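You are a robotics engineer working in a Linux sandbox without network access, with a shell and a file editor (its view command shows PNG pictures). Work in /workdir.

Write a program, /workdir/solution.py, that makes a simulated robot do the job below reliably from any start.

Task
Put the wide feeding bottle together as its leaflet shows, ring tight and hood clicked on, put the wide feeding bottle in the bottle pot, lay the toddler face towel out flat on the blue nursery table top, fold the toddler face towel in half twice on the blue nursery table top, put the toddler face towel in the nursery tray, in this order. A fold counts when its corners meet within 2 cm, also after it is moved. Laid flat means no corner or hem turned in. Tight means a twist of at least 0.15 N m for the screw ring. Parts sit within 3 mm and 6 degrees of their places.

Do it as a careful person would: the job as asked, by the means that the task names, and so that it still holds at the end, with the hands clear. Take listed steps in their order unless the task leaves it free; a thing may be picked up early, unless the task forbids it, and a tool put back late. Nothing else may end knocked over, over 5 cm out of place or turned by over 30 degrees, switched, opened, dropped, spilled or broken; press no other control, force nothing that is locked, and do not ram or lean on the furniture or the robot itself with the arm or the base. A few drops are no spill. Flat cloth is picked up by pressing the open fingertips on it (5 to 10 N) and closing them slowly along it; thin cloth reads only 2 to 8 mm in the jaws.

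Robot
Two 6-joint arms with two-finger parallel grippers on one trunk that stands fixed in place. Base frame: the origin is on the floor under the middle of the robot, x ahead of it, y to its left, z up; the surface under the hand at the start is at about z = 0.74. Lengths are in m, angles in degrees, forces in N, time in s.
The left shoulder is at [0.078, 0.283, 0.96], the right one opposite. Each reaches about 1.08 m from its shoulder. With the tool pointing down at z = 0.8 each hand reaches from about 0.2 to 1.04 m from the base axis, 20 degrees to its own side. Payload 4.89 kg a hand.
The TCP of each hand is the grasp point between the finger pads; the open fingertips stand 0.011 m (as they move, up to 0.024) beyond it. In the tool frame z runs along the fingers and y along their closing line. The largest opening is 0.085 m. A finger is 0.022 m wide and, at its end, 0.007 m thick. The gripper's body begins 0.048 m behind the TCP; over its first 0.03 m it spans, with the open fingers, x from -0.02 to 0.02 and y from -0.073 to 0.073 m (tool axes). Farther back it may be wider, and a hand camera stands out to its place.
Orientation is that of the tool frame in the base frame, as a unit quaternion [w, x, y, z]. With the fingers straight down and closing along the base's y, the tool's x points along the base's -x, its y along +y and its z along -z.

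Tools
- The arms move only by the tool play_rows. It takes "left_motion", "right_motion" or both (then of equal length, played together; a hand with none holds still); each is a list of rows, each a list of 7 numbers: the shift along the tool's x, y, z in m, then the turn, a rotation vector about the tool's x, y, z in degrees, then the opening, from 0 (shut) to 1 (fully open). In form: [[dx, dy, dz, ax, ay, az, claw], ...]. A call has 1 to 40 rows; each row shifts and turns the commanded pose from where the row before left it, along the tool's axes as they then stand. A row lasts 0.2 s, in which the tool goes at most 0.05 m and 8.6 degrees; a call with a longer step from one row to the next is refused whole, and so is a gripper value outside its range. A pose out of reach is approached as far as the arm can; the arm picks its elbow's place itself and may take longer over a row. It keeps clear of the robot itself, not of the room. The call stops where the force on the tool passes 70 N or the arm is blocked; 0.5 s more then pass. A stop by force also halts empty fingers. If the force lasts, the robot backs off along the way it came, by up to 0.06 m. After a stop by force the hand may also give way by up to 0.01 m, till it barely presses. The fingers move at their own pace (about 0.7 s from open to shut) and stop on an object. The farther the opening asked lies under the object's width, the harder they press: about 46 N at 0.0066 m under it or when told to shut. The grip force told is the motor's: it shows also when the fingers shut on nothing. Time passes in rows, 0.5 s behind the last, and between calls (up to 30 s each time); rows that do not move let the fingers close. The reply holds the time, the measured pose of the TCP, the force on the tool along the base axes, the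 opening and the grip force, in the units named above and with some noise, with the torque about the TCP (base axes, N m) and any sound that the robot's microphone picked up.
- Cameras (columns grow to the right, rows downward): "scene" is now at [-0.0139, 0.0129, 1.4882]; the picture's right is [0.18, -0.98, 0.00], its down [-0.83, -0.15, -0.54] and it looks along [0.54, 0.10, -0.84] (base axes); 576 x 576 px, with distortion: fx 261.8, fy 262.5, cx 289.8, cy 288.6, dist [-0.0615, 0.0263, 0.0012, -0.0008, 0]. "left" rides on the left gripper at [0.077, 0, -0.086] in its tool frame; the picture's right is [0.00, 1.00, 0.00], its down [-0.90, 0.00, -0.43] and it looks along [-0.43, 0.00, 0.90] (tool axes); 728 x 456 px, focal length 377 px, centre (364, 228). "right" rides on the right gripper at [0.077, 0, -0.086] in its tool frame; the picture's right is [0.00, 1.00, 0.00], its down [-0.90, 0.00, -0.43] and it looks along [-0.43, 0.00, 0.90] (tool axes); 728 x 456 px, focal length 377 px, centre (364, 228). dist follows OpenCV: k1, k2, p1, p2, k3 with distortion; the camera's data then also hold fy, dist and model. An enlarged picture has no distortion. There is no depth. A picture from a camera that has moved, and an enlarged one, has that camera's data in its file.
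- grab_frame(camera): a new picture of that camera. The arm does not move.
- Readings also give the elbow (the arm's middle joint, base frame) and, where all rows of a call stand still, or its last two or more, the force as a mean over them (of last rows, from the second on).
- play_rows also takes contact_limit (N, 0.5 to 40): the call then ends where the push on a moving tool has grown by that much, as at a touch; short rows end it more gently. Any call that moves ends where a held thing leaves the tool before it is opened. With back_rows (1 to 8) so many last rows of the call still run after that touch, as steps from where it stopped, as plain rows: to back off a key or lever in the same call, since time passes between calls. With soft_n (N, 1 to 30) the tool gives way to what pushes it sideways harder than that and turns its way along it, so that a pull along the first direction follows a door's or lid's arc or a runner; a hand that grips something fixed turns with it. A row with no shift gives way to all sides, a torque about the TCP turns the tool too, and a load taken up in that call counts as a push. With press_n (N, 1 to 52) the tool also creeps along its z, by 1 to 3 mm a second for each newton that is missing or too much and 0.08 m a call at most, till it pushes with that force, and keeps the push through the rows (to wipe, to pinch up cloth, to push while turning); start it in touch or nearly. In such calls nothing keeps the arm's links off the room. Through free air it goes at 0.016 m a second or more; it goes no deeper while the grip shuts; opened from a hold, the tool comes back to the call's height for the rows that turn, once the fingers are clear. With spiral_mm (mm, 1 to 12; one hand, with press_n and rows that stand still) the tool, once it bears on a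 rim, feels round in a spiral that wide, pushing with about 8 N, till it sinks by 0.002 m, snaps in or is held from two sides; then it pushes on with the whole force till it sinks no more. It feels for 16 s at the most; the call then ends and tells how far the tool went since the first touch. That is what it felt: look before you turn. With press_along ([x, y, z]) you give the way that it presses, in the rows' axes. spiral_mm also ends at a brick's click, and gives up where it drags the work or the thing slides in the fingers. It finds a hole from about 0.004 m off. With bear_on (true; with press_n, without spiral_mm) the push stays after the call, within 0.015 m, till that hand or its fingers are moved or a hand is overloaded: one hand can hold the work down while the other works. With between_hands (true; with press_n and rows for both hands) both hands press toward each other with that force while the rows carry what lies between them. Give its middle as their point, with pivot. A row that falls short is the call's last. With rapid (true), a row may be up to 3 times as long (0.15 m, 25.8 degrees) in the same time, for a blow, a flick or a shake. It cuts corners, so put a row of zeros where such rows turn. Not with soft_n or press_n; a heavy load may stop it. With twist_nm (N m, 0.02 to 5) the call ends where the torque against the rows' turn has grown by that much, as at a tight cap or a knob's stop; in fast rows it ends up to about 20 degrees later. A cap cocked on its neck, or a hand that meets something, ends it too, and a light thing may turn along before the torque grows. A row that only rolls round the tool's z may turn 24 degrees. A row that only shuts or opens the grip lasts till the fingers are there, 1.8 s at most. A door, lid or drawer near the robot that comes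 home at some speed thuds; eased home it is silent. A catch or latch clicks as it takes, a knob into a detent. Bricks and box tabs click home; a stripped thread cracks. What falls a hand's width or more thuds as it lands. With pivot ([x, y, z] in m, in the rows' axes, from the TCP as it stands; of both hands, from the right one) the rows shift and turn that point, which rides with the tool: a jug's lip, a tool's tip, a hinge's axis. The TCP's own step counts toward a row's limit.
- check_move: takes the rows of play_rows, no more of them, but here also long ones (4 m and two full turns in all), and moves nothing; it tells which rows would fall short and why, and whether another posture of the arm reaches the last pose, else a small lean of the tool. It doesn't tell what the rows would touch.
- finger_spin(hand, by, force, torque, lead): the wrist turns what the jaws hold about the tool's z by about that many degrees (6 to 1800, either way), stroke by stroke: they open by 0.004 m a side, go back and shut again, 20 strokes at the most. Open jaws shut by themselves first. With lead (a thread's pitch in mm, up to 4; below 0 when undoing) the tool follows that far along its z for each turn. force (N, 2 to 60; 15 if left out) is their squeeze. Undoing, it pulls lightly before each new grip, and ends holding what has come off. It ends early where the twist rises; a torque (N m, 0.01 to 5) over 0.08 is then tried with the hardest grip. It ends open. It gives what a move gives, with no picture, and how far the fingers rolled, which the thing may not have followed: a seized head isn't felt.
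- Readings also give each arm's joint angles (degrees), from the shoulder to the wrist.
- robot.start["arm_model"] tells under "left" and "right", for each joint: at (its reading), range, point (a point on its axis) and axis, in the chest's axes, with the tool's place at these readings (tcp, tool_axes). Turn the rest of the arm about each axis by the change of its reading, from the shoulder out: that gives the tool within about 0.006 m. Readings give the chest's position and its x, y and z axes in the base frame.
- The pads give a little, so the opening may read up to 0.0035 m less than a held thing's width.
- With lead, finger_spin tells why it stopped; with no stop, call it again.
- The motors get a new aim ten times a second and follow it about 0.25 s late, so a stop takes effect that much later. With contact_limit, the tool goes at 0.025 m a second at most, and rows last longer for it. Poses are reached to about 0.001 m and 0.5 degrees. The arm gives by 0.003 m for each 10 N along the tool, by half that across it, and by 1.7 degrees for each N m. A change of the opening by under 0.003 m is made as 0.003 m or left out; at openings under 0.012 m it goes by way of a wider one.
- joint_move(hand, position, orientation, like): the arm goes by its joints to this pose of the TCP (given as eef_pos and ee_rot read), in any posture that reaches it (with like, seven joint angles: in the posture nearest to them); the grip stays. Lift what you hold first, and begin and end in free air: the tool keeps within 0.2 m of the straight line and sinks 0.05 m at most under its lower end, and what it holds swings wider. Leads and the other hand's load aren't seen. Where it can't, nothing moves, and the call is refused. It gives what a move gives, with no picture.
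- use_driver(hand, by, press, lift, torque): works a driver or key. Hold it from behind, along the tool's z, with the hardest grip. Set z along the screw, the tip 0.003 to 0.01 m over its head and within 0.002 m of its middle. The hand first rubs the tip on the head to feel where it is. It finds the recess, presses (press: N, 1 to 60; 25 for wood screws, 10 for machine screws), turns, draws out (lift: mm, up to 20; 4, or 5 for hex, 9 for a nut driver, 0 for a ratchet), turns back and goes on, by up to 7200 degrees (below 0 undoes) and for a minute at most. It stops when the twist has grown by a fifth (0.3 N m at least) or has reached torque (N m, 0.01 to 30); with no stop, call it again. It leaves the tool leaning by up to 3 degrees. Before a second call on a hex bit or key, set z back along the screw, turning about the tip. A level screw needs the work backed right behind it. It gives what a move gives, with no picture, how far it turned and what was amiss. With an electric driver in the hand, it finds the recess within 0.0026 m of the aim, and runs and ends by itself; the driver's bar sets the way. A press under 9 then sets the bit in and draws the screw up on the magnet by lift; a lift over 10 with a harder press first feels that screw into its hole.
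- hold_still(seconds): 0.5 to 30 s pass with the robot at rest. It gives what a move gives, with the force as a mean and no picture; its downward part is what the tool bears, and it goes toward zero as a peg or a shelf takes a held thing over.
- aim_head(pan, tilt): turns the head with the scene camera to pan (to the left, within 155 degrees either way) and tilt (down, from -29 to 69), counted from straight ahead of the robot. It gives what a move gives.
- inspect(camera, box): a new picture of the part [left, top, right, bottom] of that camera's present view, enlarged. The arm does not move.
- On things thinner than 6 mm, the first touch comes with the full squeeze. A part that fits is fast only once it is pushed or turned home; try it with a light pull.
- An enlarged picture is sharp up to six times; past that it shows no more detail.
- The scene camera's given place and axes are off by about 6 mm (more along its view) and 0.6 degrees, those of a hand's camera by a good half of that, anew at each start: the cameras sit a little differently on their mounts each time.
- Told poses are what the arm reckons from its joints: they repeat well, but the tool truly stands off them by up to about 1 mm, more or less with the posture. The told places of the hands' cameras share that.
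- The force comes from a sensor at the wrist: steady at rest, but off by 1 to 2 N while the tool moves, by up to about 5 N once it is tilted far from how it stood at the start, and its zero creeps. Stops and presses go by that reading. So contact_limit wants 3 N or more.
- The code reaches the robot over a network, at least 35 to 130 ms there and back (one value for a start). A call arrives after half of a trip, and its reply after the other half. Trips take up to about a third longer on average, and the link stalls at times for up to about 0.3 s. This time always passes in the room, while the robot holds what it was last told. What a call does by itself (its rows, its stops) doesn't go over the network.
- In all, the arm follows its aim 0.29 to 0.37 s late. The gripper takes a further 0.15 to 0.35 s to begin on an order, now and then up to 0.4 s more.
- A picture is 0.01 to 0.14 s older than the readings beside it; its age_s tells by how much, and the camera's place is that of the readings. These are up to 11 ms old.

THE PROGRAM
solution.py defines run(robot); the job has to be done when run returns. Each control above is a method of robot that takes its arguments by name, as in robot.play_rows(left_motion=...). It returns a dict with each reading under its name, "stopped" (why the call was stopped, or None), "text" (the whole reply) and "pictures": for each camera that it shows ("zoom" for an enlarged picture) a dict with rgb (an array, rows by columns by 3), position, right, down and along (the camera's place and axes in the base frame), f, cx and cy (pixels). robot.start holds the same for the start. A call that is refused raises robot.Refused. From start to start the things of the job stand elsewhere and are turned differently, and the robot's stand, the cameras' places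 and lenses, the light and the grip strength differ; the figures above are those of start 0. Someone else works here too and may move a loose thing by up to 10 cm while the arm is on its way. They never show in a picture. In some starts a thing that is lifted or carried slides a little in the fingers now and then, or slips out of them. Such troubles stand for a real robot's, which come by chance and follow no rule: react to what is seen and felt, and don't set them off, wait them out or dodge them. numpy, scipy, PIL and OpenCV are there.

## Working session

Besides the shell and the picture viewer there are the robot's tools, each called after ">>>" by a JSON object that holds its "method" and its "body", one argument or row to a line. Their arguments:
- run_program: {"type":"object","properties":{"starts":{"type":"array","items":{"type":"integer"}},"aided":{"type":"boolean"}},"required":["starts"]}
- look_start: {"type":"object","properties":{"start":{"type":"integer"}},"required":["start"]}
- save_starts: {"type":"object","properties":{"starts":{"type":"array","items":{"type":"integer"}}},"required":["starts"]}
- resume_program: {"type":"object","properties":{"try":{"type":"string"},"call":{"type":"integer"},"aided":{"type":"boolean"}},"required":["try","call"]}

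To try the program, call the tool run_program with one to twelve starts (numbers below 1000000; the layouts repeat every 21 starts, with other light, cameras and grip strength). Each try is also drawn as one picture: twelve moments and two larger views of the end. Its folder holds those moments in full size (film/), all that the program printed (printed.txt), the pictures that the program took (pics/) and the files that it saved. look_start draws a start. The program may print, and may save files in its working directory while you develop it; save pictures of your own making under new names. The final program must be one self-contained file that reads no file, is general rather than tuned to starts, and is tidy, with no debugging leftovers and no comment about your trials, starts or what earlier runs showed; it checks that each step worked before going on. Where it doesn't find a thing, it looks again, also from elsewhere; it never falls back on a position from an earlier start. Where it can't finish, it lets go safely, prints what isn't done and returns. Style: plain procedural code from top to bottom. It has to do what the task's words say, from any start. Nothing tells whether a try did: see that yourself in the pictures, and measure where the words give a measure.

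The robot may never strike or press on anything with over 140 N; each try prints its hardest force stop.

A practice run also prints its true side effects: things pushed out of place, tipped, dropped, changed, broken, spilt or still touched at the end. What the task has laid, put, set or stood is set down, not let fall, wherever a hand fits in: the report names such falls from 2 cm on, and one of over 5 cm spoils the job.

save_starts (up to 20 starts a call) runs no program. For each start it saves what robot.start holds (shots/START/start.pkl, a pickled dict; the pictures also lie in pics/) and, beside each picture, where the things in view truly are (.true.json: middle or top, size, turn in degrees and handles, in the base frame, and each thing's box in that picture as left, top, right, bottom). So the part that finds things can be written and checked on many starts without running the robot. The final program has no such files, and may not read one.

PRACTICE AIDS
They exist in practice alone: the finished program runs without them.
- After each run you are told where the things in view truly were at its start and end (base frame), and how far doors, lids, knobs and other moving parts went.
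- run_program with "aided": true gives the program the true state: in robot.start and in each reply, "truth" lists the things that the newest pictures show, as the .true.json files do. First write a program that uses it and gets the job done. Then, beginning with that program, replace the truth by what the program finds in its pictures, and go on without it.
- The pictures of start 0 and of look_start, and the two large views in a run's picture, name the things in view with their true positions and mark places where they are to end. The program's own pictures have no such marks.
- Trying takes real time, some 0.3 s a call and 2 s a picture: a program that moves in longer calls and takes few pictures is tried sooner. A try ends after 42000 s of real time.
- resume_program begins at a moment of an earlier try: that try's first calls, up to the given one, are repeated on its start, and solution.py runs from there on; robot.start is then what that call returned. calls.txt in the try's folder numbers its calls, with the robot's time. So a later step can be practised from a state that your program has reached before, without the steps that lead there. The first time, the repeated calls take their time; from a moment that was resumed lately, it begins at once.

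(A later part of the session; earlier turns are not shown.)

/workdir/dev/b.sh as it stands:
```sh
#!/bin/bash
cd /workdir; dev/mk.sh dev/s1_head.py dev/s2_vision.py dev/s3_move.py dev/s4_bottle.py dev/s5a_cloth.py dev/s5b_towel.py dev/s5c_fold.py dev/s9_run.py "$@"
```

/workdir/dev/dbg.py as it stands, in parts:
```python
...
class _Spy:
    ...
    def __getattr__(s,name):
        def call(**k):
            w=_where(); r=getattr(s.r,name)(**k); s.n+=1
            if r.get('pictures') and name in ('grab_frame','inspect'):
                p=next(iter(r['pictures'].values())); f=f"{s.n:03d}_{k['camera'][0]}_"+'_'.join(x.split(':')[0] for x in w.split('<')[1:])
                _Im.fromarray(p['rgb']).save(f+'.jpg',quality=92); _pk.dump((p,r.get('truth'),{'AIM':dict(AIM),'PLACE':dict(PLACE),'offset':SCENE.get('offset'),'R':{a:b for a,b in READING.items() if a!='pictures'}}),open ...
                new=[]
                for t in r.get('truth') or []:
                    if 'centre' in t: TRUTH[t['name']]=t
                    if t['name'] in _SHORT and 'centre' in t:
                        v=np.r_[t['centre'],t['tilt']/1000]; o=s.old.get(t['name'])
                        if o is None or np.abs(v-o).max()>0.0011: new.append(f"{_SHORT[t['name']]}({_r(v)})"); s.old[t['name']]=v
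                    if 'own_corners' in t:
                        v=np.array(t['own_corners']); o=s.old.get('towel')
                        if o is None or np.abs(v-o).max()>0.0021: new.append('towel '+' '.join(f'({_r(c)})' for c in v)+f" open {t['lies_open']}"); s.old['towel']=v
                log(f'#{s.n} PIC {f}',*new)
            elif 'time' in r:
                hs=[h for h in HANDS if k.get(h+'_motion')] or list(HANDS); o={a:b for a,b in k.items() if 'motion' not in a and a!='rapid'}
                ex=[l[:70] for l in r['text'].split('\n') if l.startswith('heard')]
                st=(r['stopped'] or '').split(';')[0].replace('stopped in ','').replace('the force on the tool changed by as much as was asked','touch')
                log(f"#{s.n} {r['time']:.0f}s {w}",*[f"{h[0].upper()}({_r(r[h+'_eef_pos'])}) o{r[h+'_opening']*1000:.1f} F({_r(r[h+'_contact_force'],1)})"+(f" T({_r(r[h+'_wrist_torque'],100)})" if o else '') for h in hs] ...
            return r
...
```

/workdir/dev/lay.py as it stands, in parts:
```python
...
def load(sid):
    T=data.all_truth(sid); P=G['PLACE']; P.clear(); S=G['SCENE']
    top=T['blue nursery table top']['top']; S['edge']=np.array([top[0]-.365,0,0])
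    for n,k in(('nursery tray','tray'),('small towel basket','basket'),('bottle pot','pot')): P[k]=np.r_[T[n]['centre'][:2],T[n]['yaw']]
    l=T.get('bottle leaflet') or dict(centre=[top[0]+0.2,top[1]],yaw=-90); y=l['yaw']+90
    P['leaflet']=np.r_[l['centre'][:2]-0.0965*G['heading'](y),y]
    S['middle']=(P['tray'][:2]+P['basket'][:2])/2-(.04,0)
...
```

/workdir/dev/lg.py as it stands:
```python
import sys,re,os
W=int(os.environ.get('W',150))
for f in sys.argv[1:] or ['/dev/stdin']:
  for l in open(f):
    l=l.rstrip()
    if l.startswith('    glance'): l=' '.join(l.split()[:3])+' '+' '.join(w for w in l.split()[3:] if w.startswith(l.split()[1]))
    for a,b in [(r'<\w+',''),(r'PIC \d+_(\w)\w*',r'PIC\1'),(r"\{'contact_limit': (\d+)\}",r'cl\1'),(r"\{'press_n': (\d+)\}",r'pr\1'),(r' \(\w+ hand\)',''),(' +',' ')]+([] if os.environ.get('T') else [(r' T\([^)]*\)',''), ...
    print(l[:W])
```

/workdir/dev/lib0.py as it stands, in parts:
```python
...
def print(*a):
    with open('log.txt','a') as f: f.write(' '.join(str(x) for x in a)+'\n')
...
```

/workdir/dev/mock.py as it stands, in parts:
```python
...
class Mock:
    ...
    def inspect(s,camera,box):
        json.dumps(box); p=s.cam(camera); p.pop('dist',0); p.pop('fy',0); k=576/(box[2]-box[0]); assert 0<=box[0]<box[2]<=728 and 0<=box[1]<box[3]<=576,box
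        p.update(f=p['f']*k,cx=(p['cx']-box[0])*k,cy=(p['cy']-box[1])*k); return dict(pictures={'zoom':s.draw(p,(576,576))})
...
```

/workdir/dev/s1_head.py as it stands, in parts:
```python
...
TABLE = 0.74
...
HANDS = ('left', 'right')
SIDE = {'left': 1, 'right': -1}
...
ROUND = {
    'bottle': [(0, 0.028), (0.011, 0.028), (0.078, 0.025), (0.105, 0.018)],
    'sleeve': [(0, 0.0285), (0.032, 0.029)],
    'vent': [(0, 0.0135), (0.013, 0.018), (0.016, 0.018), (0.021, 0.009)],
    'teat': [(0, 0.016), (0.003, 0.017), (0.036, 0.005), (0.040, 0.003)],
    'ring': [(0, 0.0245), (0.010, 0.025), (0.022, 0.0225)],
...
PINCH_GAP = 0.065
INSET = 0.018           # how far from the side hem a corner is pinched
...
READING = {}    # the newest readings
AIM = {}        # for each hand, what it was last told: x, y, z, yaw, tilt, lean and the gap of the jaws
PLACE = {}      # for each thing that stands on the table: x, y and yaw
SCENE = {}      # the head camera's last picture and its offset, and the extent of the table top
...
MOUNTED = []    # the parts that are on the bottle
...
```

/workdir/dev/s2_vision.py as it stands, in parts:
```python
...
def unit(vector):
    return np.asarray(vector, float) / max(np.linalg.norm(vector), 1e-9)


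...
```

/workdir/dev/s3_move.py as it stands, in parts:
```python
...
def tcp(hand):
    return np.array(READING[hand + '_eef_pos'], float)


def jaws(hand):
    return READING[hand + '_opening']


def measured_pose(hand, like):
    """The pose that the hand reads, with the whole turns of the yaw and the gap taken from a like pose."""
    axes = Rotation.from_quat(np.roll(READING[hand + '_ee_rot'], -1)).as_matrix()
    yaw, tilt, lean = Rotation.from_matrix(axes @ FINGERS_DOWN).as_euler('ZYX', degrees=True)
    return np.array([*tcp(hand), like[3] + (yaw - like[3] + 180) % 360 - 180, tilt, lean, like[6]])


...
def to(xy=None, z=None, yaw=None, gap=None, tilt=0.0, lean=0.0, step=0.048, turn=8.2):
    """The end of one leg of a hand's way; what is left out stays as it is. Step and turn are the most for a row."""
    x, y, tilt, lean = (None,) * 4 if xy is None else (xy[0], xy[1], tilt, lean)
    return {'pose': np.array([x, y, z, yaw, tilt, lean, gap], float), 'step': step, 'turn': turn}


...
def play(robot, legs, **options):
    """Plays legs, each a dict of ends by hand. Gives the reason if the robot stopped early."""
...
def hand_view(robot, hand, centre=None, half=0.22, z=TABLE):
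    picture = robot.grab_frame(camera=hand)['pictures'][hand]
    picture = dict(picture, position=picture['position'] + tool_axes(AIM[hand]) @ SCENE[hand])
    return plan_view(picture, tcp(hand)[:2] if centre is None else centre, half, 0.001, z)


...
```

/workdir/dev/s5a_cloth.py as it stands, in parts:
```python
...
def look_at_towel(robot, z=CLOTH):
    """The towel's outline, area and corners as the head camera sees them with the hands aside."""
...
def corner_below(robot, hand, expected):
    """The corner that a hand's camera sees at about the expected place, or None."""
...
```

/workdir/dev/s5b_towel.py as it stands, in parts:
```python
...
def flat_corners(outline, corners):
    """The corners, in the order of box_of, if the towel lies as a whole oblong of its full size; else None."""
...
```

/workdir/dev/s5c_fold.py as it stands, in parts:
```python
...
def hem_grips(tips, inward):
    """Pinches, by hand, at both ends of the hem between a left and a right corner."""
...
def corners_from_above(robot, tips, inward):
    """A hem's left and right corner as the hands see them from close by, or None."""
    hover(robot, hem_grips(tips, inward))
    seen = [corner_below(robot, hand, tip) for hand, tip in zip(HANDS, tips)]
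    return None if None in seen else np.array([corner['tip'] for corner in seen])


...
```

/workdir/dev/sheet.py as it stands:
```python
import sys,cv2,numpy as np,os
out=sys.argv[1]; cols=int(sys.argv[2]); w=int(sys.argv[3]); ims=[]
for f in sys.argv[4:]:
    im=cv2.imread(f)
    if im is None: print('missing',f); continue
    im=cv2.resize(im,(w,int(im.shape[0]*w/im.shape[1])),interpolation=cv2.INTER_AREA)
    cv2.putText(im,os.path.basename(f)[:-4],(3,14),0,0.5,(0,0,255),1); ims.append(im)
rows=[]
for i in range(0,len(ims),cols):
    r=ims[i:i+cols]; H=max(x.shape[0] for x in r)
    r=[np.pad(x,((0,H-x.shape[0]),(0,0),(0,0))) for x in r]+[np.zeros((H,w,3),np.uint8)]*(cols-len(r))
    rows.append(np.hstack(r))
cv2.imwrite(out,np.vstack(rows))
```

View /tmp/a.png

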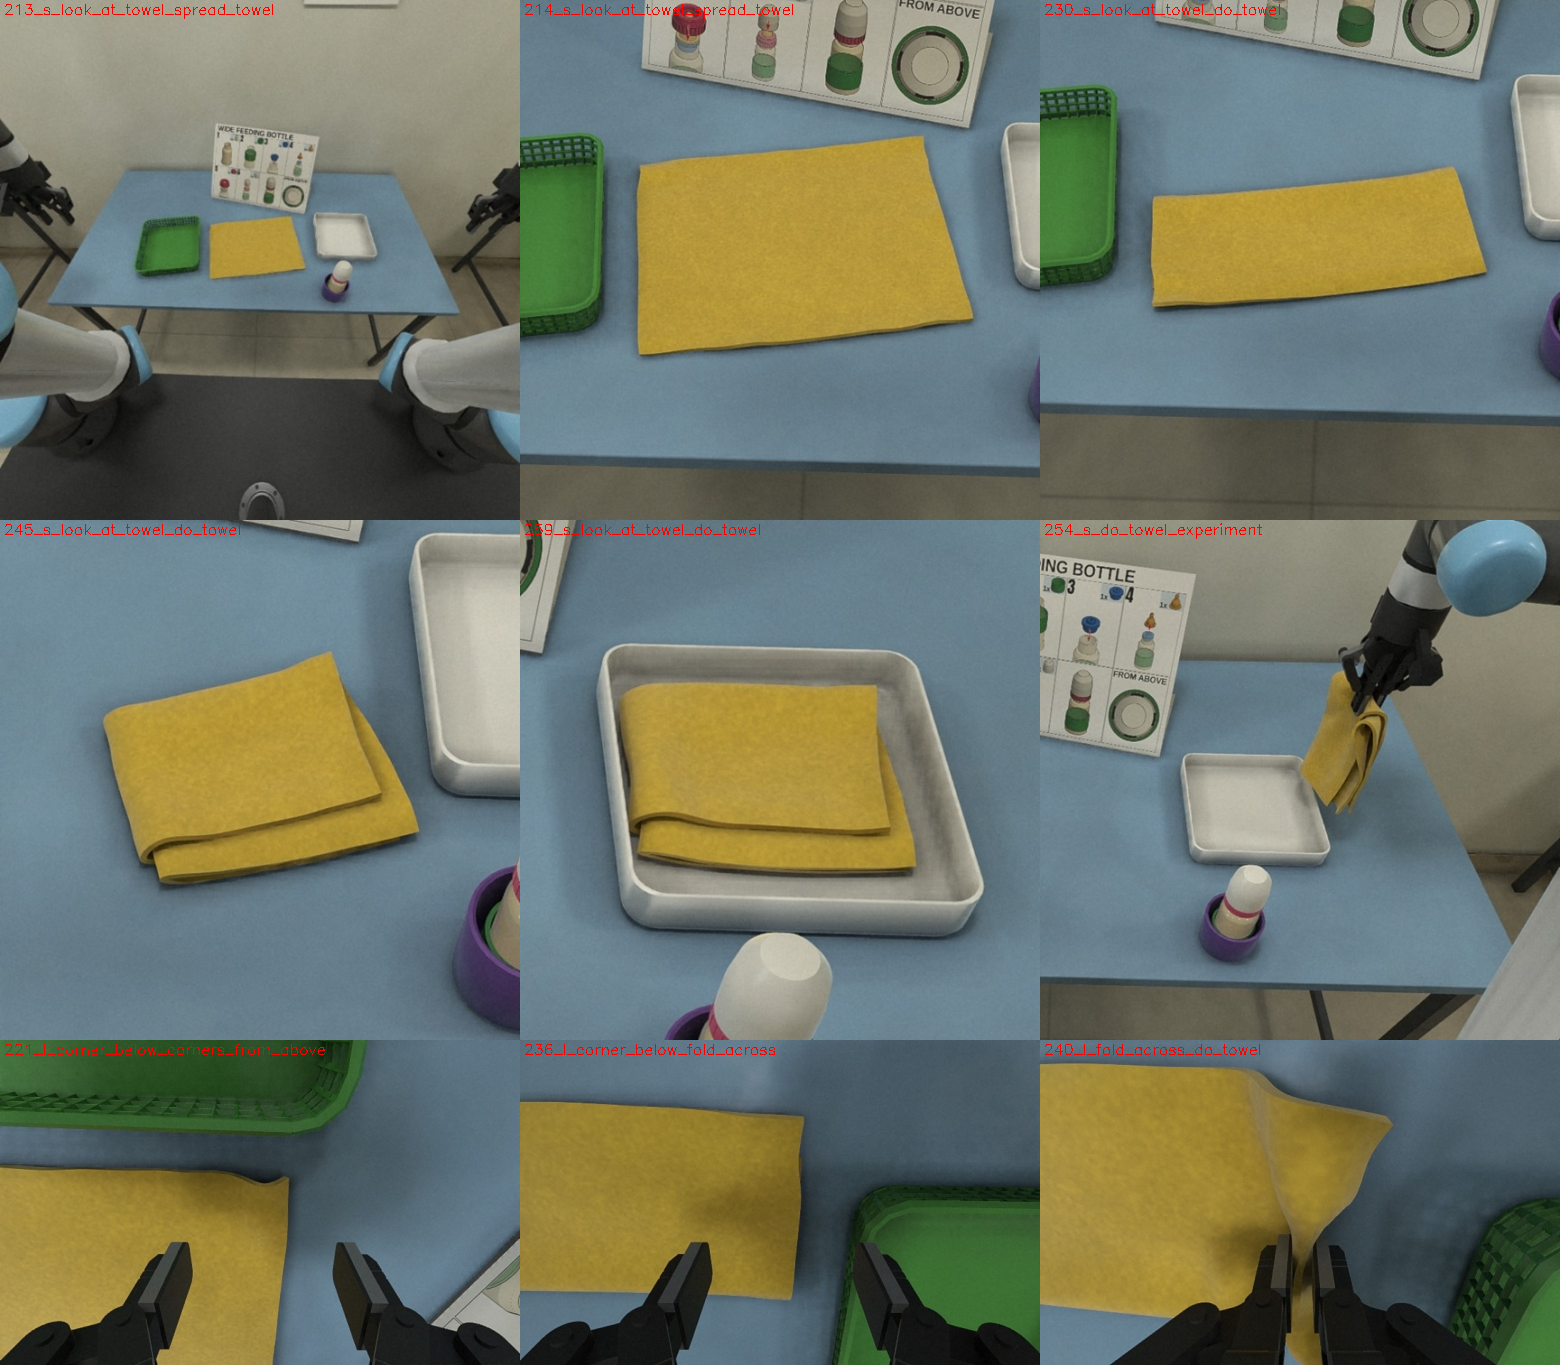

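```bash
cd /workdir; sed -n 1,400p dev/e4.py | grep -n "def \|sweep\|clear" | head -40; cat dev/lay.py; python3 - <<'P'
import pickle
x=pickle.load(open('runs/020_start4/229_s_look_at_towel_do_towel.pkl','rb'))
for t in x[1]:
    if 'own_corners' in t: print(t)
P
tail -30 runs/020_start4/printed.txt | cut -c1-400
```

```text
1:def still(robot,h,n=2): play(robot,{h:[[0,0,0,0,0,0,CL[h]]]*n})
2:def exact(robot,h,xy):
7:def two_grips(robot,h,xy,z,op,cl,yaw,cl2=None,turn=90):
14:def bottle_exp(robot,sid):
18:    def rep(name,cam=h):
21:    def centre_bottle(name):
25:    def yaw_for(c):
28:    def fetch(n,z,op,cl,cl2,hi):
36:    def over(off,hi,yaw=0):
87:    def roll(a,step=8,lead=0.,**kw):
123:def clear_parts(robot):
137:def unit(v): v=np.array(v,float); return v/np.linalg.norm(v)
138:def outline(pic,M):
157:def hands(robot,paths,tag='',step=0.048,**kw):
161:def together(robot,pts,tag='',step=0.048,**kw):
174:def look(robot,name,M):
184:def yaw_closing(h,n):
187:def pinch(robot,spots,w,f=7,name='pinch',top=0.772):
197:def let_go(robot,hs,w,press):
205:def drag_lay(robot,h,M,L,name):
214:def towel_exp(robot,sid):
221:    clear_parts(robot)
272:    def fold(spots,ends,name,bb,ww):
313:def run(robot):
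"""true layouts as PLACE/SCENE, and a drawing of them"""
import sys,numpy as np,cv2
sys.path.insert(0,'/workdir/dev'); import data
G={}
for f in 's1_head s2_vision s3_move s4_bottle s5a_cloth s5b_towel s5c_fold'.split(): exec(open(f'/workdir/dev/{f}.py').read(),G)
def load(sid):
    T=data.all_truth(sid); P=G['PLACE']; P.clear(); S=G['SCENE']
    top=T['blue nursery table top']['top']; S['edge']=np.array([top[0]-.365,0,0])
    for n,k in(('nursery tray','tray'),('small towel basket','basket'),('bottle pot','pot')): P[k]=np.r_[T[n]['centre'][:2],T[n]['yaw']]
    l=T.get('bottle leaflet') or dict(centre=[top[0]+0.2,top[1]],yaw=-90); y=l['yaw']+90
    P['leaflet']=np.r_[l['centre'][:2]-0.0965*G['heading'](y),y]
    S['middle']=(P['tray'][:2]+P['basket'][:2])/2-(.04,0)
def px(p): p=np.asarray(p); return np.int32(np.stack([(0.7-p[...,1])*250,(1.0-p[...,0])*250],-1))
def draw(sid):
    load(sid); P=G['PLACE']; im=np.full((215,350,3),255,np.uint8); box=np.array([[-1,-1],[1,-1],[1,1],[-1,1]]); e=G['SCENE']['edge'][0]
    cv2.fillPoly(im,[px([[e,.7],[e,-.7],[1,-.7],[1,.7]])],(240,220,200))
    for k,c in(('tray',(120,120,120)),('basket',(0,150,0)),('leaflet',(0,0,0))): cv2.polylines(im,[px(P[k][:2]+G['turned'](box*G['OBLONG'][k][:2],P[k][2]))],1,c,2)
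    cv2.circle(im,tuple(map(int,px(P['pot'][:2]))),10,(150,0,150),-1); cv2.putText(im,f'{sid} e{e:.2f}',(2,14),0,.5,(0,0,0),1)
    return im
def sheet(ims,cols,out):
    ims=ims+[np.zeros_like(ims[0])]*(-len(ims)%cols); cv2.imwrite(out,np.vstack([np.hstack(ims[i:i+cols]) for i in range(0,len(ims),cols)]))
if __name__=='__main__':
    ims=[]
    for s in range(21):
        im=draw(s); m,y,r,_=G['towel_place'](.265,.332); box=np.array([[-1,-1],[1,-1],[1,1],[-1,1]])
        cv2.polylines(im,[px(m+G['turned'](box*[.1325,.166],y))],1,(0,160,220),1); cv2.putText(im,f'{r*1000:.0f}',(300,14),0,.5,(0,0,0),1); ims.append(im)
    sheet(ims,5,'/tmp/a.png')
{'name': 'toddler face towel', 'centre': [0.576, 0.038, 0.747], 'corners': [[0.672, -0.111, 0.743], [0.622, 0.209, 0.743], [0.483, 0.192, 0.752], [0.538, -0.14, 0.743]], 'top_z': 0.759, 'own_corners': [[0.507, 0.196, 0.743], [0.483, 0.192, 0.752], [0.538, -0.14, 0.743], [0.559, -0.135, 0.743]], 'lies_open': 0.53}
```

```bash
cd /workdir; for s in 6 16; do echo == $s; W=200 python3 dev/lg.py runs/020_start$s/log.txt | tail -52 | grep -v "hover\|park\|survey" ; done; echo == 3;  W=200 python3 dev/lg.py runs/020_start3/log.txt | sed -n '/^#275/,/^#296/p' | grep -v "hover\|park\|survey"
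```

```text
== 6
#224 PICl
 corner_below d(1,0.8) 86
#225 PICr
 corner_below d(2.5,0) 90
#226 428s pinch:1050 L(674.9,151.8,774.1) o65.2 F0.7 R(685,-71.7,773) o65.6 F0.2
#227 432s pinch:1056 L(646.1,148,767.6) o5.2 F9.2 R(656.4,-74.6,767.5) o4.4 F6.2 pr7
#228 434s pinch:1057 L(645.3,148.8,778.6) o5.6 F-0.6 R(654.8,-74.7,779) o4.4 F-0.3
#229 439s swing_over:1277 L(386.9,127.2,773.6) o4.4 F2.3 R(402.6,-99,774.7) o4.4 F2.3
#230 442s let_go:1062 L(386.1,127.6,923.3) o50.4 F-0.6 R(402,-99.7,925.6) o50.4 F-1.1
#232 PICs towel (376,-107,743) (386,160,743) (355,146,753) (379,-120,754) open 0.52
#233 PICs
 look_at_towel area 0.0462 (380,-120|103|-2.8) (540,-106|89|1.2) (527,157|88|1.0) (386,160|151|-0.5) (357,147|99|1.4)
#236 PICl
 corner_below d(6.6,2.9) 90
#239 PICl
 corner_below d(3.7,-12.9) 88
#240 455s pinch:1050 L(437.3,136.8,776.4) o65.2 F0.2
#241 459s pinch:1056 L(440,106.7,768.8) o8.0 F5.8 pr7
#242 460s pinch:1057 L(438.6,106.5,781.6) o8.0 F-1.5
#243 PICl towel (373,-102,743) (417,133,769) (374,141,757) (376,-115,754) open 0.46
#244 464s swing_over:1277 L(458.4,-89.8,785.2) o8.0 F3.8
#245 468s let_go:1062 L(457.6,-89,926.8) o50.4 F-0.8
#247 PICs towel (373,-111,743) (408,-151,750) (379,-156,743) (375,-123,745) open 0.3
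#248 PICs
 look_at_towel area 0.0260 (373,-154|82|-0.1) (563,-137|81|0.8) (537,-12|98|-2.3) (374,-9|100|-3.6)
#251 PICr
#252 477s pinch:1050 R(459,-11.1,785.3) o65.2 F0.1
#253 481s pinch:1056 R(461.3,-41.8,774.1) o9.6 F8.9 pr7
#254 482s pinch:1057 R(460.9,-43.5,785.4) o9.6 F-1
#255 PICr towel (375,-115,743) (411,-156,749) (382,-162,743) (377,-129,744) open 0.25
#256 488s put_in_tray:1346 R(588.9,-357,937.4) o9.6 F-0.9
#257 PICs towel (502,-331,826) (537,-378,811) (518,-379,789) (518,-349,813) open 0.12
#258 492s put_in_tray:1349 R(580.7,-213.1,787.2) o9.6 F0.9
#259 494s let_go:1062 R(580.3,-213.2,926) o49.6 F-0.4
#261 PICs towel (486,-276,747) (521,-333,753) (502,-350,748) (501,-302,747) open 0.3
#262 PICs
 look_at_towel area 0.0269 (496,-348|90|0.2) (684,-337|75|0.9) (647,-191|109|-3.1) (499,-183|96|-3.0)
END wall 3169
== 16
#246 PICl
 corner_below d(-4.2,-0.7) 94
#247 PICr
 corner_below d(-7.3,2.7) 89
#248 506s pinch:1050 L(657.4,112.9,773.5) o65.5 F0.5 R(651.2,-105.4,773.8) o65.5 F-0.2
#249 510s pinch:1056 L(628.9,113.2,769.9) o4.8 F13.4 R(623,-103.6,766.5) o5.3 F8.2 pr7
#250 512s pinch:1057 L(627.7,114.5,779.5) o4.8 F0.3 R(621.4,-103.7,778.3) o5.3 F-0.4
#251 517s swing_over:1277 L(375.1,129.1,773.6) o4.8 F5.9 R(360.2,-96.4,774) o5.3 F1.9
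#252 521s let_go:1062 L(373,130.2,922.2) o50.1 F-0.4 R(359.5,-97.6,923.4) o50.4 F-0.2
#254 PICs towel (329,-117,743) (338,143,760) (347,144,743) (352,-123,744) open 0.51
#255 PICs
 look_at_towel area 0.0455 (328,-119|106|0.8) (502,-120|84|1.3) (506,142|83|1.1) (343,142|99|1.5)
#258 PICl
 corner_below d(7.3,6.4) 104
#261 PICl
 corner_below d(12.8,-4.8) 96
#262 534s pinch:1050 L(421.2,128.1,778.3) o64.7 F1.5
#263 539s pinch:1056 L(421,97.6,771.6) o6.4 F8.4 pr7
#264 541s pinch:1057 L(420.3,97.1,783.7) o4.8 F0.3
#265 PICl towel (329,-117,743) (358,140,752) (346,141,744) (352,-123,744) open 0.5
#266 545s swing_over:1277 L(411.2,-93.6,783.2) o4.8 F2.6
#267 549s let_go:1062 L(411.6,-93.5,926) o49.6 F0.2
#269 PICs towel (327,-122,743) (333,-145,748) (305,53,743) (350,-127,743) open 0.37
#270 PICs
 look_at_towel area 0.0316 (324,-14|134|-2.6) (332,-146|107|0.4) (499,-124|84|0.8) (495,-4|117|-0.1) (343,79|118|-0.3) (302,50|88|0.8)
#273 PICr
#274 560s pinch:1050 R(393.4,72.3,783.7) o65.5 F-0.7
#275 564s pinch:1056 R(397.9,41.8,769.4) o6.4 F7.5 pr7
#276 566s pinch:1057 R(397.4,39.9,780.7) o3.9 F-0.8
#277 PICr towel (327,-118,743) (334,-141,748) (319,60,765) (350,-123,743) open 0.34
#278 574s put_in_tray:1346 R(586.9,-487.3,1012.8) o3.9 F-0.5
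#279 PICs towel (576,-405,750) (568,-489,743) (516,-446,981) (529,-452,813) open 0.17
#280 580s put_in_tray:1349 R(692.7,-298,787.2) o3.9 F0.1
#281 583s let_go:1062 R(692.7,-299.1,925.8) o50.4 F-0.8
#283 PICs towel (585,-374,747) (574,-486,743) (619,-277,784) (558,-368,748) open 0.35
#284 PICs
 look_at_towel area 0.0350 (554,-367|93|0.4) (571,-405|147|-5.3) (567,-484|104|-0.9) (728,-455|125|-1.3) (724,-285|140|-1.1) (666,-243|127|-4.3)
END wall 3992
== 3
#275 PICs towel (689,-80,745) (677,174,748) (343,168,743) (357,-97,743) open 1.0
#276 PICs
 look_at_towel area 0.0902 (355,-99|93|1.9) (690,-79|88|2.5) (679,176|91|2.4) (339,166|93|2.1)
#279 PICl
 corner_below d(5.7,0.2) 93
#280 PICr
 corner_below d(2.1,4.2) 91
#283 PICl
 corner_below d(-3.1,-6.7) 93
#284 PICr
 corner_below d(-3.5,0.4) 96
#287 PICs
#288 PICs
 look_at_towel area 0.0902 (355,-100|93|1.9) (690,-79|89|2.5) (680,174|90|2.5) (339,165|92|2.1)
 best_corners l(339,165) r(355,-100)
#291 PICl
 corner_below d(5.5,0.6) 90
#292 PICr
 corner_below d(3.1,3.5) 91
#293 594s pinch:1050 L(357.4,149.1,781.1) o65.2 F1.2 R(369.4,-76.5,781) o65.2 F0
#294 599s pinch:1056 L(386.4,148.6,770.1) o0.0 F0.6 R(398.7,-73.5,768) o6.4 F8.8 pr7
#295 600s pinch:1057 L(386.2,148.6,785.1) o0.0 F0.9 R(398.8,-73.3,780.1) o4.4 F-0.5
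#296 604s let_go:1062 L(386.8,148.9,925.3) o65.2 F0.5 R(398.4,-73.6,925.1) o64.8 F-0.4
```

```bash
cd /workdir; sed -n 123,136p dev/e4.py; cat runs/020_start4/calls.txt | sed -n '208,216p' | cut -c1-200; python3 dev/lay.py; cat dev/mk.sh
```

```text
def clear_parts(robot):
    tray=np.array(truth('nursery tray')['centre'])
    go2(robot,[(PARK['left'],down())],[(None,down())],step=0.14,rapid=True)
    for i,n in enumerate(PARTS):
        t=truth(n); c=np.array(t['centre'][:2]); h='right' if reach('right',c)<0.88 else 'left'
        if h=='left': go(robot,'right',(PARK['right'],None),step=0.14,rapid=True)
        z=max(0.765,t['foot_top_z'][1]-0.015)
        go(robot,h,([*c,0.90],None,0.085),(None,None),([*c,z],None,None,0.07),(None,None),step=0.14,rapid=True)
        grip(robot,h,0)
        d=[tray[0]-0.2+0.06*i,tray[1]-0.22] if h=='right' else [0.5+0.05*i,0.78+tray[1]+0.3-0.05]
        go(robot,h,([*c,0.92],None),([*d,0.92],None),([*d,z+0.01],None),(None,None,0.085),(None,None),(None,None),(None,None),(None,None),([*d,0.92],None),step=0.14,rapid=True)
        if h=='left': go(robot,'left',(PARK['left'],None),step=0.14,rapid=True)
    go(robot,'right',(PARK['right'],None),step=0.14,rapid=True)

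208 431.6 s play_rows
209 433.4 s play_rows
210 440.9 s play_rows
211 443.8 s play_rows
212 446.6 s play_rows
213 446.7 s grab_frame
214 447.5 s inspect
215 450.1 s play_rows
216 452.8 s play_rows
#!/bin/bash
cd /workdir; cat "$@" > solution.py; python3 -m py_compile solution.py
```

View /tmp/a.png

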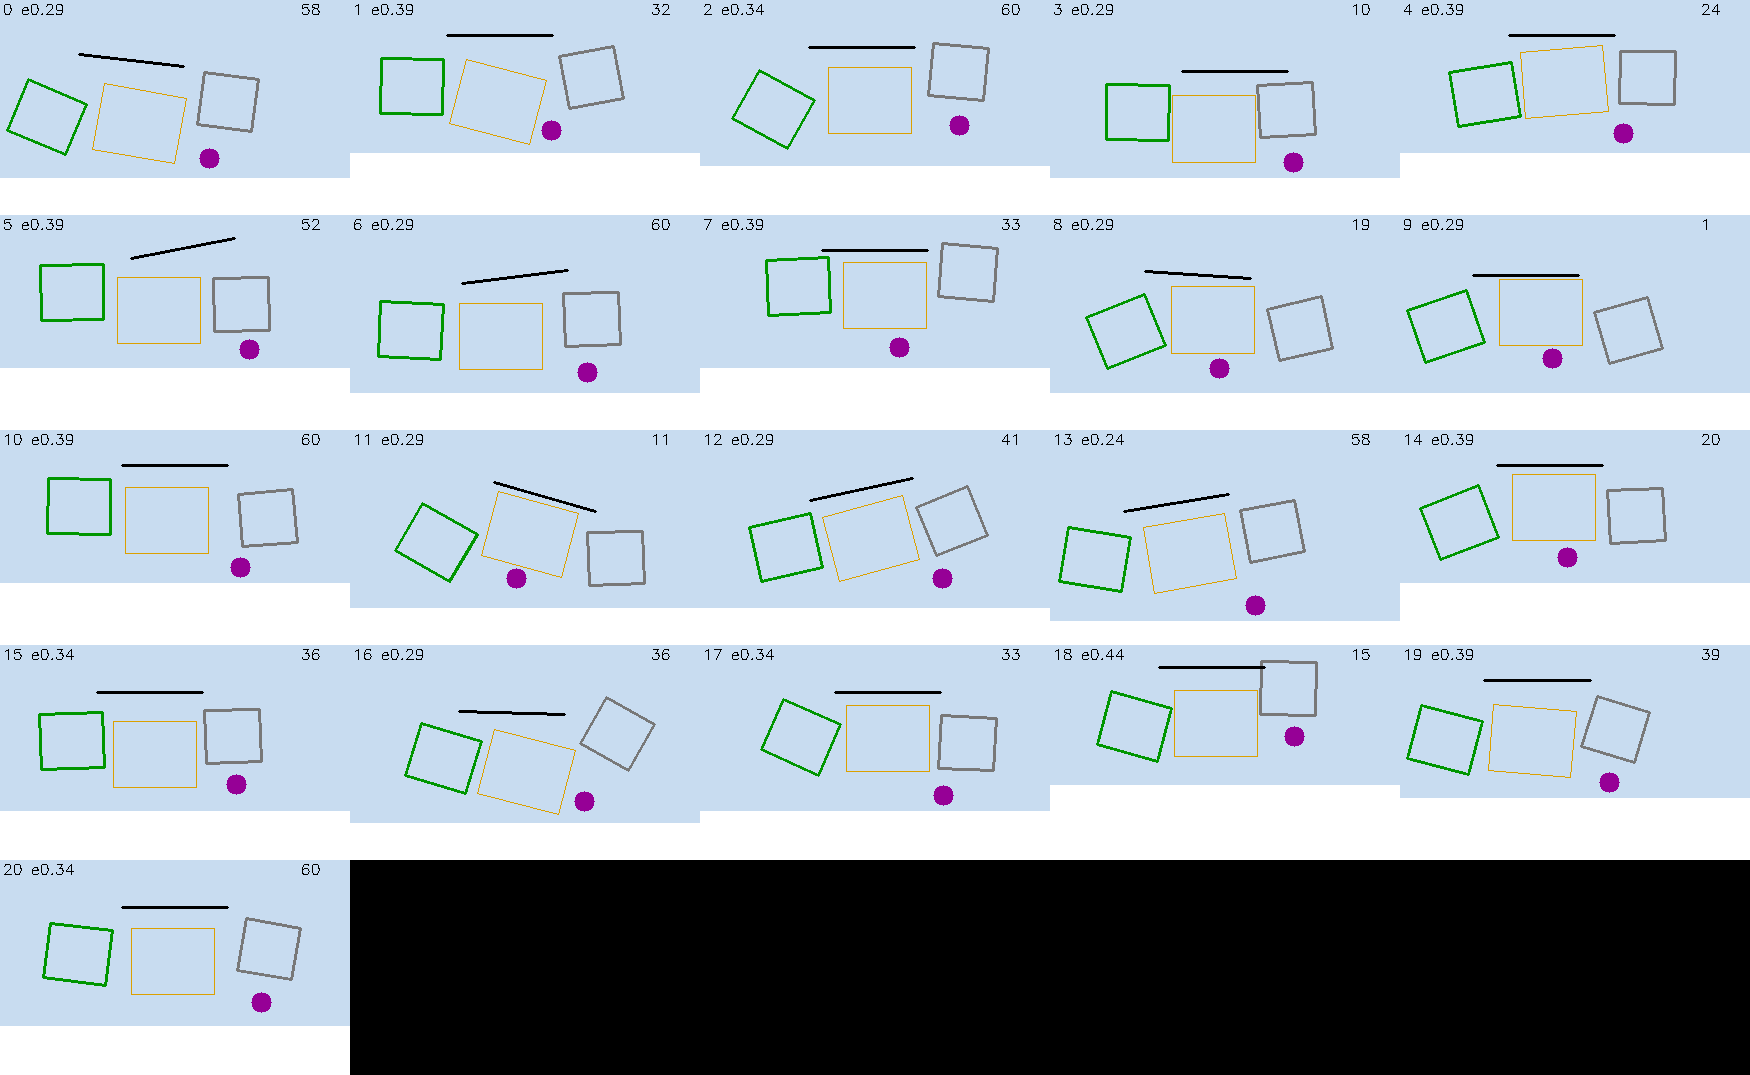

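```bash
cd /workdir
cat > dev/rs.py <<'E'
"""rs.py rundir call -> code of restore(robot) for a resume in the towel stage"""
import sys,glob,pickle,numpy as np,os
sys.path.insert(0,'/workdir/dev'); import lay
G=lay.G; d,call=sys.argv[1],int(sys.argv[2]); sid=int(d.rstrip('/').split('start')[-1])
fs=sorted(glob.glob(d+'/*_*.pkl'),key=lambda f:abs(int(os.path.basename(f).split('_')[0])-call-0.5))
x=pickle.load(open(fs[0],'rb'))[2]
sh=x.get('shift')
if sh is None:
    st=pickle.load(open(f'/workdir/shots/{sid}/start.pkl','rb')); G['READING'].update(st); sh={}
    for h in G['HANDS']:
        G['AIM'][h]=G['measured_pose'](h,[0,0,0,0,0,0,.085]); sh[h]=G['camera_shift'](st['pictures'][h],h)
L=lambda v:f'np.array({np.round(v,5).tolist()})'
print('\ndef restore(robot):\n    READING.update(robot.start)')
print('    for h in HANDS: AIM[h]=measured_pose(h,[0,0,0,-60*SIDE[h],0,0,jaws(h) if jaws(h)>0.03 else 0])')
for h in sh: print(f'    SCENE[{h!r}]={L(sh[h])}')
print(f"    SCENE['offset']={L(x['offset'])}")
for n,p in x['PLACE'].items(): print(f'    PLACE[{n!r}]={L(p)}')
print("    MOUNTED.extend(ROUND); ROUND['pot']+=[(0.16,0.0125),(0.13,0.025)]; SCENE['middle']=(PLACE['tray'][:2]+PLACE['basket'][:2])/2-(0.04,0)")
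lay.load(sid%21); print(f"    SCENE['edge']={L(x.get('edge',G['SCENE']['edge']))}")
E
python3 - <<'E'
import re
s=open('/workdir/dev/dbg.py').read()
s=s.replace("'offset':SCENE.get('offset'),","'offset':SCENE.get('offset'),'edge':SCENE.get('edge'),'shift':{h:SCENE.get(h) for h in HANDS},")
s=s.replace("np.abs(v-o).max()>0.0021","np.abs(v-o).max()>0.0011")
open('/workdir/dev/dbg.py','w').write(s)
E
python3 dev/rs.py runs/020_start4 212 > dev/r4.py; cat dev/r4.py
cat > dev/x4.py <<'E'

def shot(robot,hands=()):
    robot.inspect(camera='scene',box=[190,150,390,350])
    for h in hands: hand_view(robot,h)
def experiment(robot):
    restore(robot)
    outline,area,corners=look_at_towel(robot); tips=flat_corners(outline,corners)
    stays,moves=tips.reshape(2,2,2); way=unit((stays-moves).sum(0))
    moves=corners_from_above(robot,moves,way)
    grips=hem_grips(moves,way)
    play(robot,[{h:to(g['start'],yaw=g['yaw'],lean=g['lean']) for h,g in grips.items()},{h:to(z=TABLE+0.033,step=0.012) for h in grips}])
    closing=[{h:to(g['start']+(g['end']-g['start'])*part,gap=PINCH_GAP*(1-part),lean=g['lean']) for h,g in grips.items()} for part in (*[0]*9,*np.linspace(0.125,1,8),1)]
    play(robot,closing,press_n=7); shot(robot,HANDS)
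    play(robot,[{h:to(z=tcp(h)[2]+0.012,step=0.008) for h in grips},{h:to() for h in grips}]); shot(robot)
    hem=unit(stays[1]-stays[0])
    ends={h:tip+INSET*SIDE[h]*hem-0.033*way for h,tip in zip(HANDS,stays)}
    starts={h:AIM[h][:2] for h in ends}; span=np.mean([np.linalg.norm(ends[h]-starts[h]) for h in ends]); rest=TABLE+0.034
    for part,rise in [(0.15,0.17),(0.4,0.3),(0.6,0.3)]:
        play(robot,[{h:to(starts[h]+part*(ends[h]-starts[h]),rest+rise*span,step=0.018) for h in ends},{h:to() for h in ends}]); shot(robot)
    seen=[corner_below(robot,h,tip) for h,tip in zip(HANDS,stays)]
    if None not in seen: ends={h:c['tip']+INSET*SIDE[h]*hem-0.033*way for h,c in zip(HANDS,seen)}
    for part,rise in [(0.85,0.15),(1,0)]:
        play(robot,[{h:to(starts[h]+part*(ends[h]-starts[h]),rest+rise*span,step=0.018) for h in ends},{h:to() for h in ends}]); shot(robot,HANDS)
    play(robot,[{h:to(gap=0.02) for h in HANDS}]); shot(robot,HANDS)
    play(robot,[{h:to(gap=0.05) for h in HANDS}]); shot(robot)
    play(robot,[{h:to(z=0.82,step=0.012) for h in HANDS},{h:to() for h in HANDS}]); shot(robot,HANDS)
E
dev/b.sh dev/dbg.py dev/r4.py dev/x4.py
```

```text
def restore(robot):
    READING.update(robot.start)
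    for h in HANDS: AIM[h]=measured_pose(h,[0,0,0,-60*SIDE[h],0,0,jaws(h) if jaws(h)>0.03 else 0])
    SCENE['left']=np.array([-0.00025, -0.00125, 0.005])
    SCENE['right']=np.array([0.004, 0.001, 0.0])
    SCENE['offset']=np.array([-0.0005, -0.012])
    PLACE['leaflet']=np.array([0.8755, 0.046, -13.5])
    PLACE['tray']=np.array([0.6955, -0.294, 1.5])
    PLACE['basket']=np.array([0.6155, 0.364, 9.0])
    PLACE['pot']=np.array([0.44833, -0.2325, 0.0])
    MOUNTED.extend(ROUND); ROUND['pot']+=[(0.16,0.0125),(0.13,0.025)]; SCENE['middle']=(PLACE['tray'][:2]+PLACE['basket'][:2])/2-(0.04,0)
    SCENE['edge']=np.array([0.39, 0.0, 0.0])
```

>>> {"method": "resume_program", "body": {
  "try": "020_start4",
  "call": 212,
  "aided": true
}}

```text
start 4: the program ran to its end; ended at 476 s after 39 calls; force stops 0; side effects: none; picture: runs/021_start4/film.png
truly, at the start (base frame, m): wide feeding bottle middle [0.639, 0.11, 0.792], turned -15.0 degrees; grip sleeve middle [0.539, -0.026, 0.756], turned 35.0 degrees; air vent middle [0.58, 0.186, 0.75], turned -144.0 degrees; amber teat middle [0.774, 0.07, 0.76], turned 114.0 degrees; screw ring middle [0.643, -0.003, 0.751], turned 153.0 degrees; teat hood middle [0.757, -0.114, 0.766], turned -74.0 degrees; toddler face towel middle [0.629, 0.373, 0.765], its own corners [[0.711, 0.403, 0.776], [0.72, 0.332, 0.748], [0.703, 0.354, 0.759], [0.563, 0.454, 0.777]], 28% lying open; blue nursery table top top [0.755, 0.05, 0.74], turned -90.0 degrees; nursery tray top [0.689, -0.291, 0.744], turned -91.0 degrees; bottle pot middle [0.465, -0.193, 0.77], turned -113.0 degrees; small towel basket middle [0.622, 0.36, 0.762], turned -81.0 degrees; nursery tray middle [0.689, -0.291, 0.757], turned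 -91.0 degrees
truly, at the end (base frame, m): wide feeding bottle middle [0.445, -0.223, 0.796], turned -3.0 degrees; grip sleeve middle [0.445, -0.222, 0.771], turned 43.0 degrees; screw ring middle [0.445, -0.223, 0.849], turned 163.0 degrees; teat hood middle [0.445, -0.223, 0.875], turned -168.0 degrees; toddler face towel middle [0.584, 0.041, 0.747], its own corners [[0.512, 0.199, 0.743], [0.505, 0.2, 0.761], [0.548, -0.134, 0.743], [0.557, -0.132, 0.743]], 51% lying open; blue nursery table top top [0.755, 0.05, 0.74], turned -90.0 degrees; nursery tray top [0.689, -0.291, 0.744], turned -91.0 degrees; bottle pot middle [0.446, -0.221, 0.77], turned -111.0 degrees; small towel basket middle [0.622, 0.36, 0.762], turned -81.0 degrees; nursery tray middle [0.689, -0.291, 0.757], turned -91.0 degrees; bottle leaflet middle [0.964, 0.028, 0.873], turned -104.0 degrees
```

```bash
cd /workdir; d=$(ls -d runs/* | tail -1); W=200 python3 dev/lg.py $d/log.txt; ls $d
```

```text
#1 PICs bottle(445,-223,796,0) sleeve(445,-222,771,0) vent(445,-223,847,0) teat(445,-223,874,0) ring(445,-223,849,0) hood(445,-223,875,0) towel (488,193,743) (746,233,744) (798,-97,752) (540,-137,744)
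 survey leaflet(876,46) tray(696,-294) basket(616,364) pot(448,-232)
#2 PICs
 look_at_towel area 0.0926 (539,-141|91|2.0) (809,-98|85|2.5) (744,232|101|2.0) (483,191|94|1.8)
#3 450s hover:1036 L(733.7,249.7,939.9) o65.2 F0.3 R(794.5,-124.6,941) o65.2 F-0.6
#4 453s hover:1039 L(735.1,212,820.2) o65.2 F0.2 R(792.5,-80.2,820) o65.2 F-0.5
#5 PICl
 corner_below d(4.7,0.4) 93
#6 PICr
 corner_below d(-11.2,4.8) 96
#7 455s experiment:1468 L(739,211.9,773.1) o65.2 F0.8 R(782.2,-75.9,773.3) o65.2 F-0.4
#8 459s experiment:1470 L(711.2,208.2,767.6) o4.8 F8.2 R(753.5,-79.5,767.1) o6.4 F7.9 pr7
#9 PICs towel (501,197,743) (709,225,746) (758,-94,761) (552,-134,744) open 0.87
#10 PICl
#11 PICr
#12 461s experiment:1471 L(709.5,208.5,777.9) o4.8 F0.2 R(752.1,-80.3,777.6) o6.8 F-0.7
#13 PICs towel (501,197,743) (707,225,756) (756,-95,772) (552,-134,744) open 0.86
#14 463s experiment:1476 L(680.6,203.7,805.4) o4.8 F-0.5 R(724.4,-86,804.9) o6.8 F-0.7
#15 PICs towel (501,197,743) (678,221,784) (729,-101,799) (550,-134,744) open 0.75
#16 465s experiment:1476 L(633.1,195.6,830.2) o4.8 F0.4 R(678.5,-94.7,829.6) o6.8 F-0.4
#17 PICs towel (501,197,743) (631,213,808) (683,-110,823) (549,-134,744) open 0.6
#18 466s experiment:1476 L(594.8,189.5,829.7) o4.8 F0 R(641.8,-102.6,829.6) o6.8 F0
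#19 PICs towel (501,197,743) (592,207,808) (646,-118,823) (549,-134,744) open 0.55
#20 PICl
 corner_below d(19.9,7) 94
#21 PICr
 corner_below d(10.1,7.7) 95
#22 468s experiment:1480 L(564.2,188.8,801.3) o4.8 F-0.1 R(603.9,-104.5,801.5) o6.8 F-0.5
#23 PICs towel (501,197,743) (562,206,780) (608,-120,795) (549,-134,744) open 0.51
#24 PICl
#25 PICr
#26 470s experiment:1480 L(537.9,184.8,772.5) o4.8 F1.7 R(577.8,-109.3,772.9) o6.8 F1.7
#27 PICs towel (497,196,743) (536,202,751) (582,-124,767) (542,-134,744) open 0.48
#28 PICl
#29 PICr
#30 472s experiment:1481 L(537.8,184.7,772.9) o19.6 F1.3 R(577.5,-109.3,772.6) o19.6 F1.1
#31 PICs towel (504,198,743) (541,204,754) (577,-123,763) (548,-134,744) open 0.48
#32 PICl
#33 PICr
#34 474s experiment:1482 L(537.8,185.7,773.1) o50.8 F0.3 R(577.6,-109.9,772.5) o49.6 F-0.2
#35 PICs towel (513,199,743) (517,198,773) (560,-127,779) (558,-133,743) open 0.5
#36 476s experiment:1483 L(537.8,185.7,818.7) o50.8 F0.4 R(577.5,-110,818.2) o49.6 F-1.1
#37 PICs towel (512,199,743) (505,200,761) (548,-134,743) (557,-132,743) open 0.51
#38 PICl
#39 PICr
END wall 2964
001_s_look_at_towel_experiment.jpg
001_s_look_at_towel_experiment.pkl
002_s_look_at_towel_experiment.jpg
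002_s_look_at_towel_experiment.pkl
005_l_corner_below_corners_from_above.jpg
005_l_corner_below_corners_from_above.pkl
006_r_corner_below_corners_from_above.jpg
006_r_corner_below_corners_from_above.pkl
009_s_experiment.jpg
009_s_experiment.pkl
010_l_shot_experiment.jpg
010_l_shot_experiment.pkl
011_r_shot_experiment.jpg
011_r_shot_experiment.pkl
013_s_experiment.jpg
013_s_experiment.pkl
015_s_experiment.jpg
015_s_experiment.pkl
017_s_experiment.jpg
017_s_experiment.pkl
019_s_experiment.jpg
019_s_experiment.pkl
020_l_corner_below_experiment.jpg
020_l_corner_below_experiment.pkl
021_r_corner_below_experiment.jpg
021_r_corner_below_experiment.pkl
023_s_experiment.jpg
023_s_experiment.pkl
024_l_shot_experiment.jpg
024_l_shot_experiment.pkl
025_r_shot_experiment.jpg
025_r_shot_experiment.pkl
027_s_experiment.jpg
027_s_experiment.pkl
028_l_shot_experiment.jpg
028_l_shot_experiment.pkl
029_r_shot_experiment.jpg
029_r_shot_experiment.pkl
031_s_experiment.jpg
031_s_experiment.pkl
032_l_shot_experiment.jpg
032_l_shot_experiment.pkl
033_r_shot_experiment.jpg
033_r_shot_experiment.pkl
035_s_experiment.jpg
035_s_experiment.pkl
037_s_experiment.jpg
037_s_experiment.pkl
038_l_shot_experiment.jpg
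038_l_shot_experiment.pkl
039_r_shot_experiment.jpg
039_r_shot_experiment.pkl
calls.txt
film
film.png
log.txt
pics
printed.txt
solution.py
```

```bash
cd /workdir/runs/021_start4; python3 ../../dev/sheet.py /tmp/a.png 4 480 005_l*.jpg 010_l*.jpg 020_l*.jpg 024_l*.jpg 028_l*.jpg 032_l*.jpg 038_l*.jpg 027_s*.jpg 006_r*.jpg 011_r*.jpg 021_r*.jpg 025_r*.jpg 029_r*.jpg 033_r*.jpg 039_r*.jpg 035_s*.jpg
```

```text
(no output)
```

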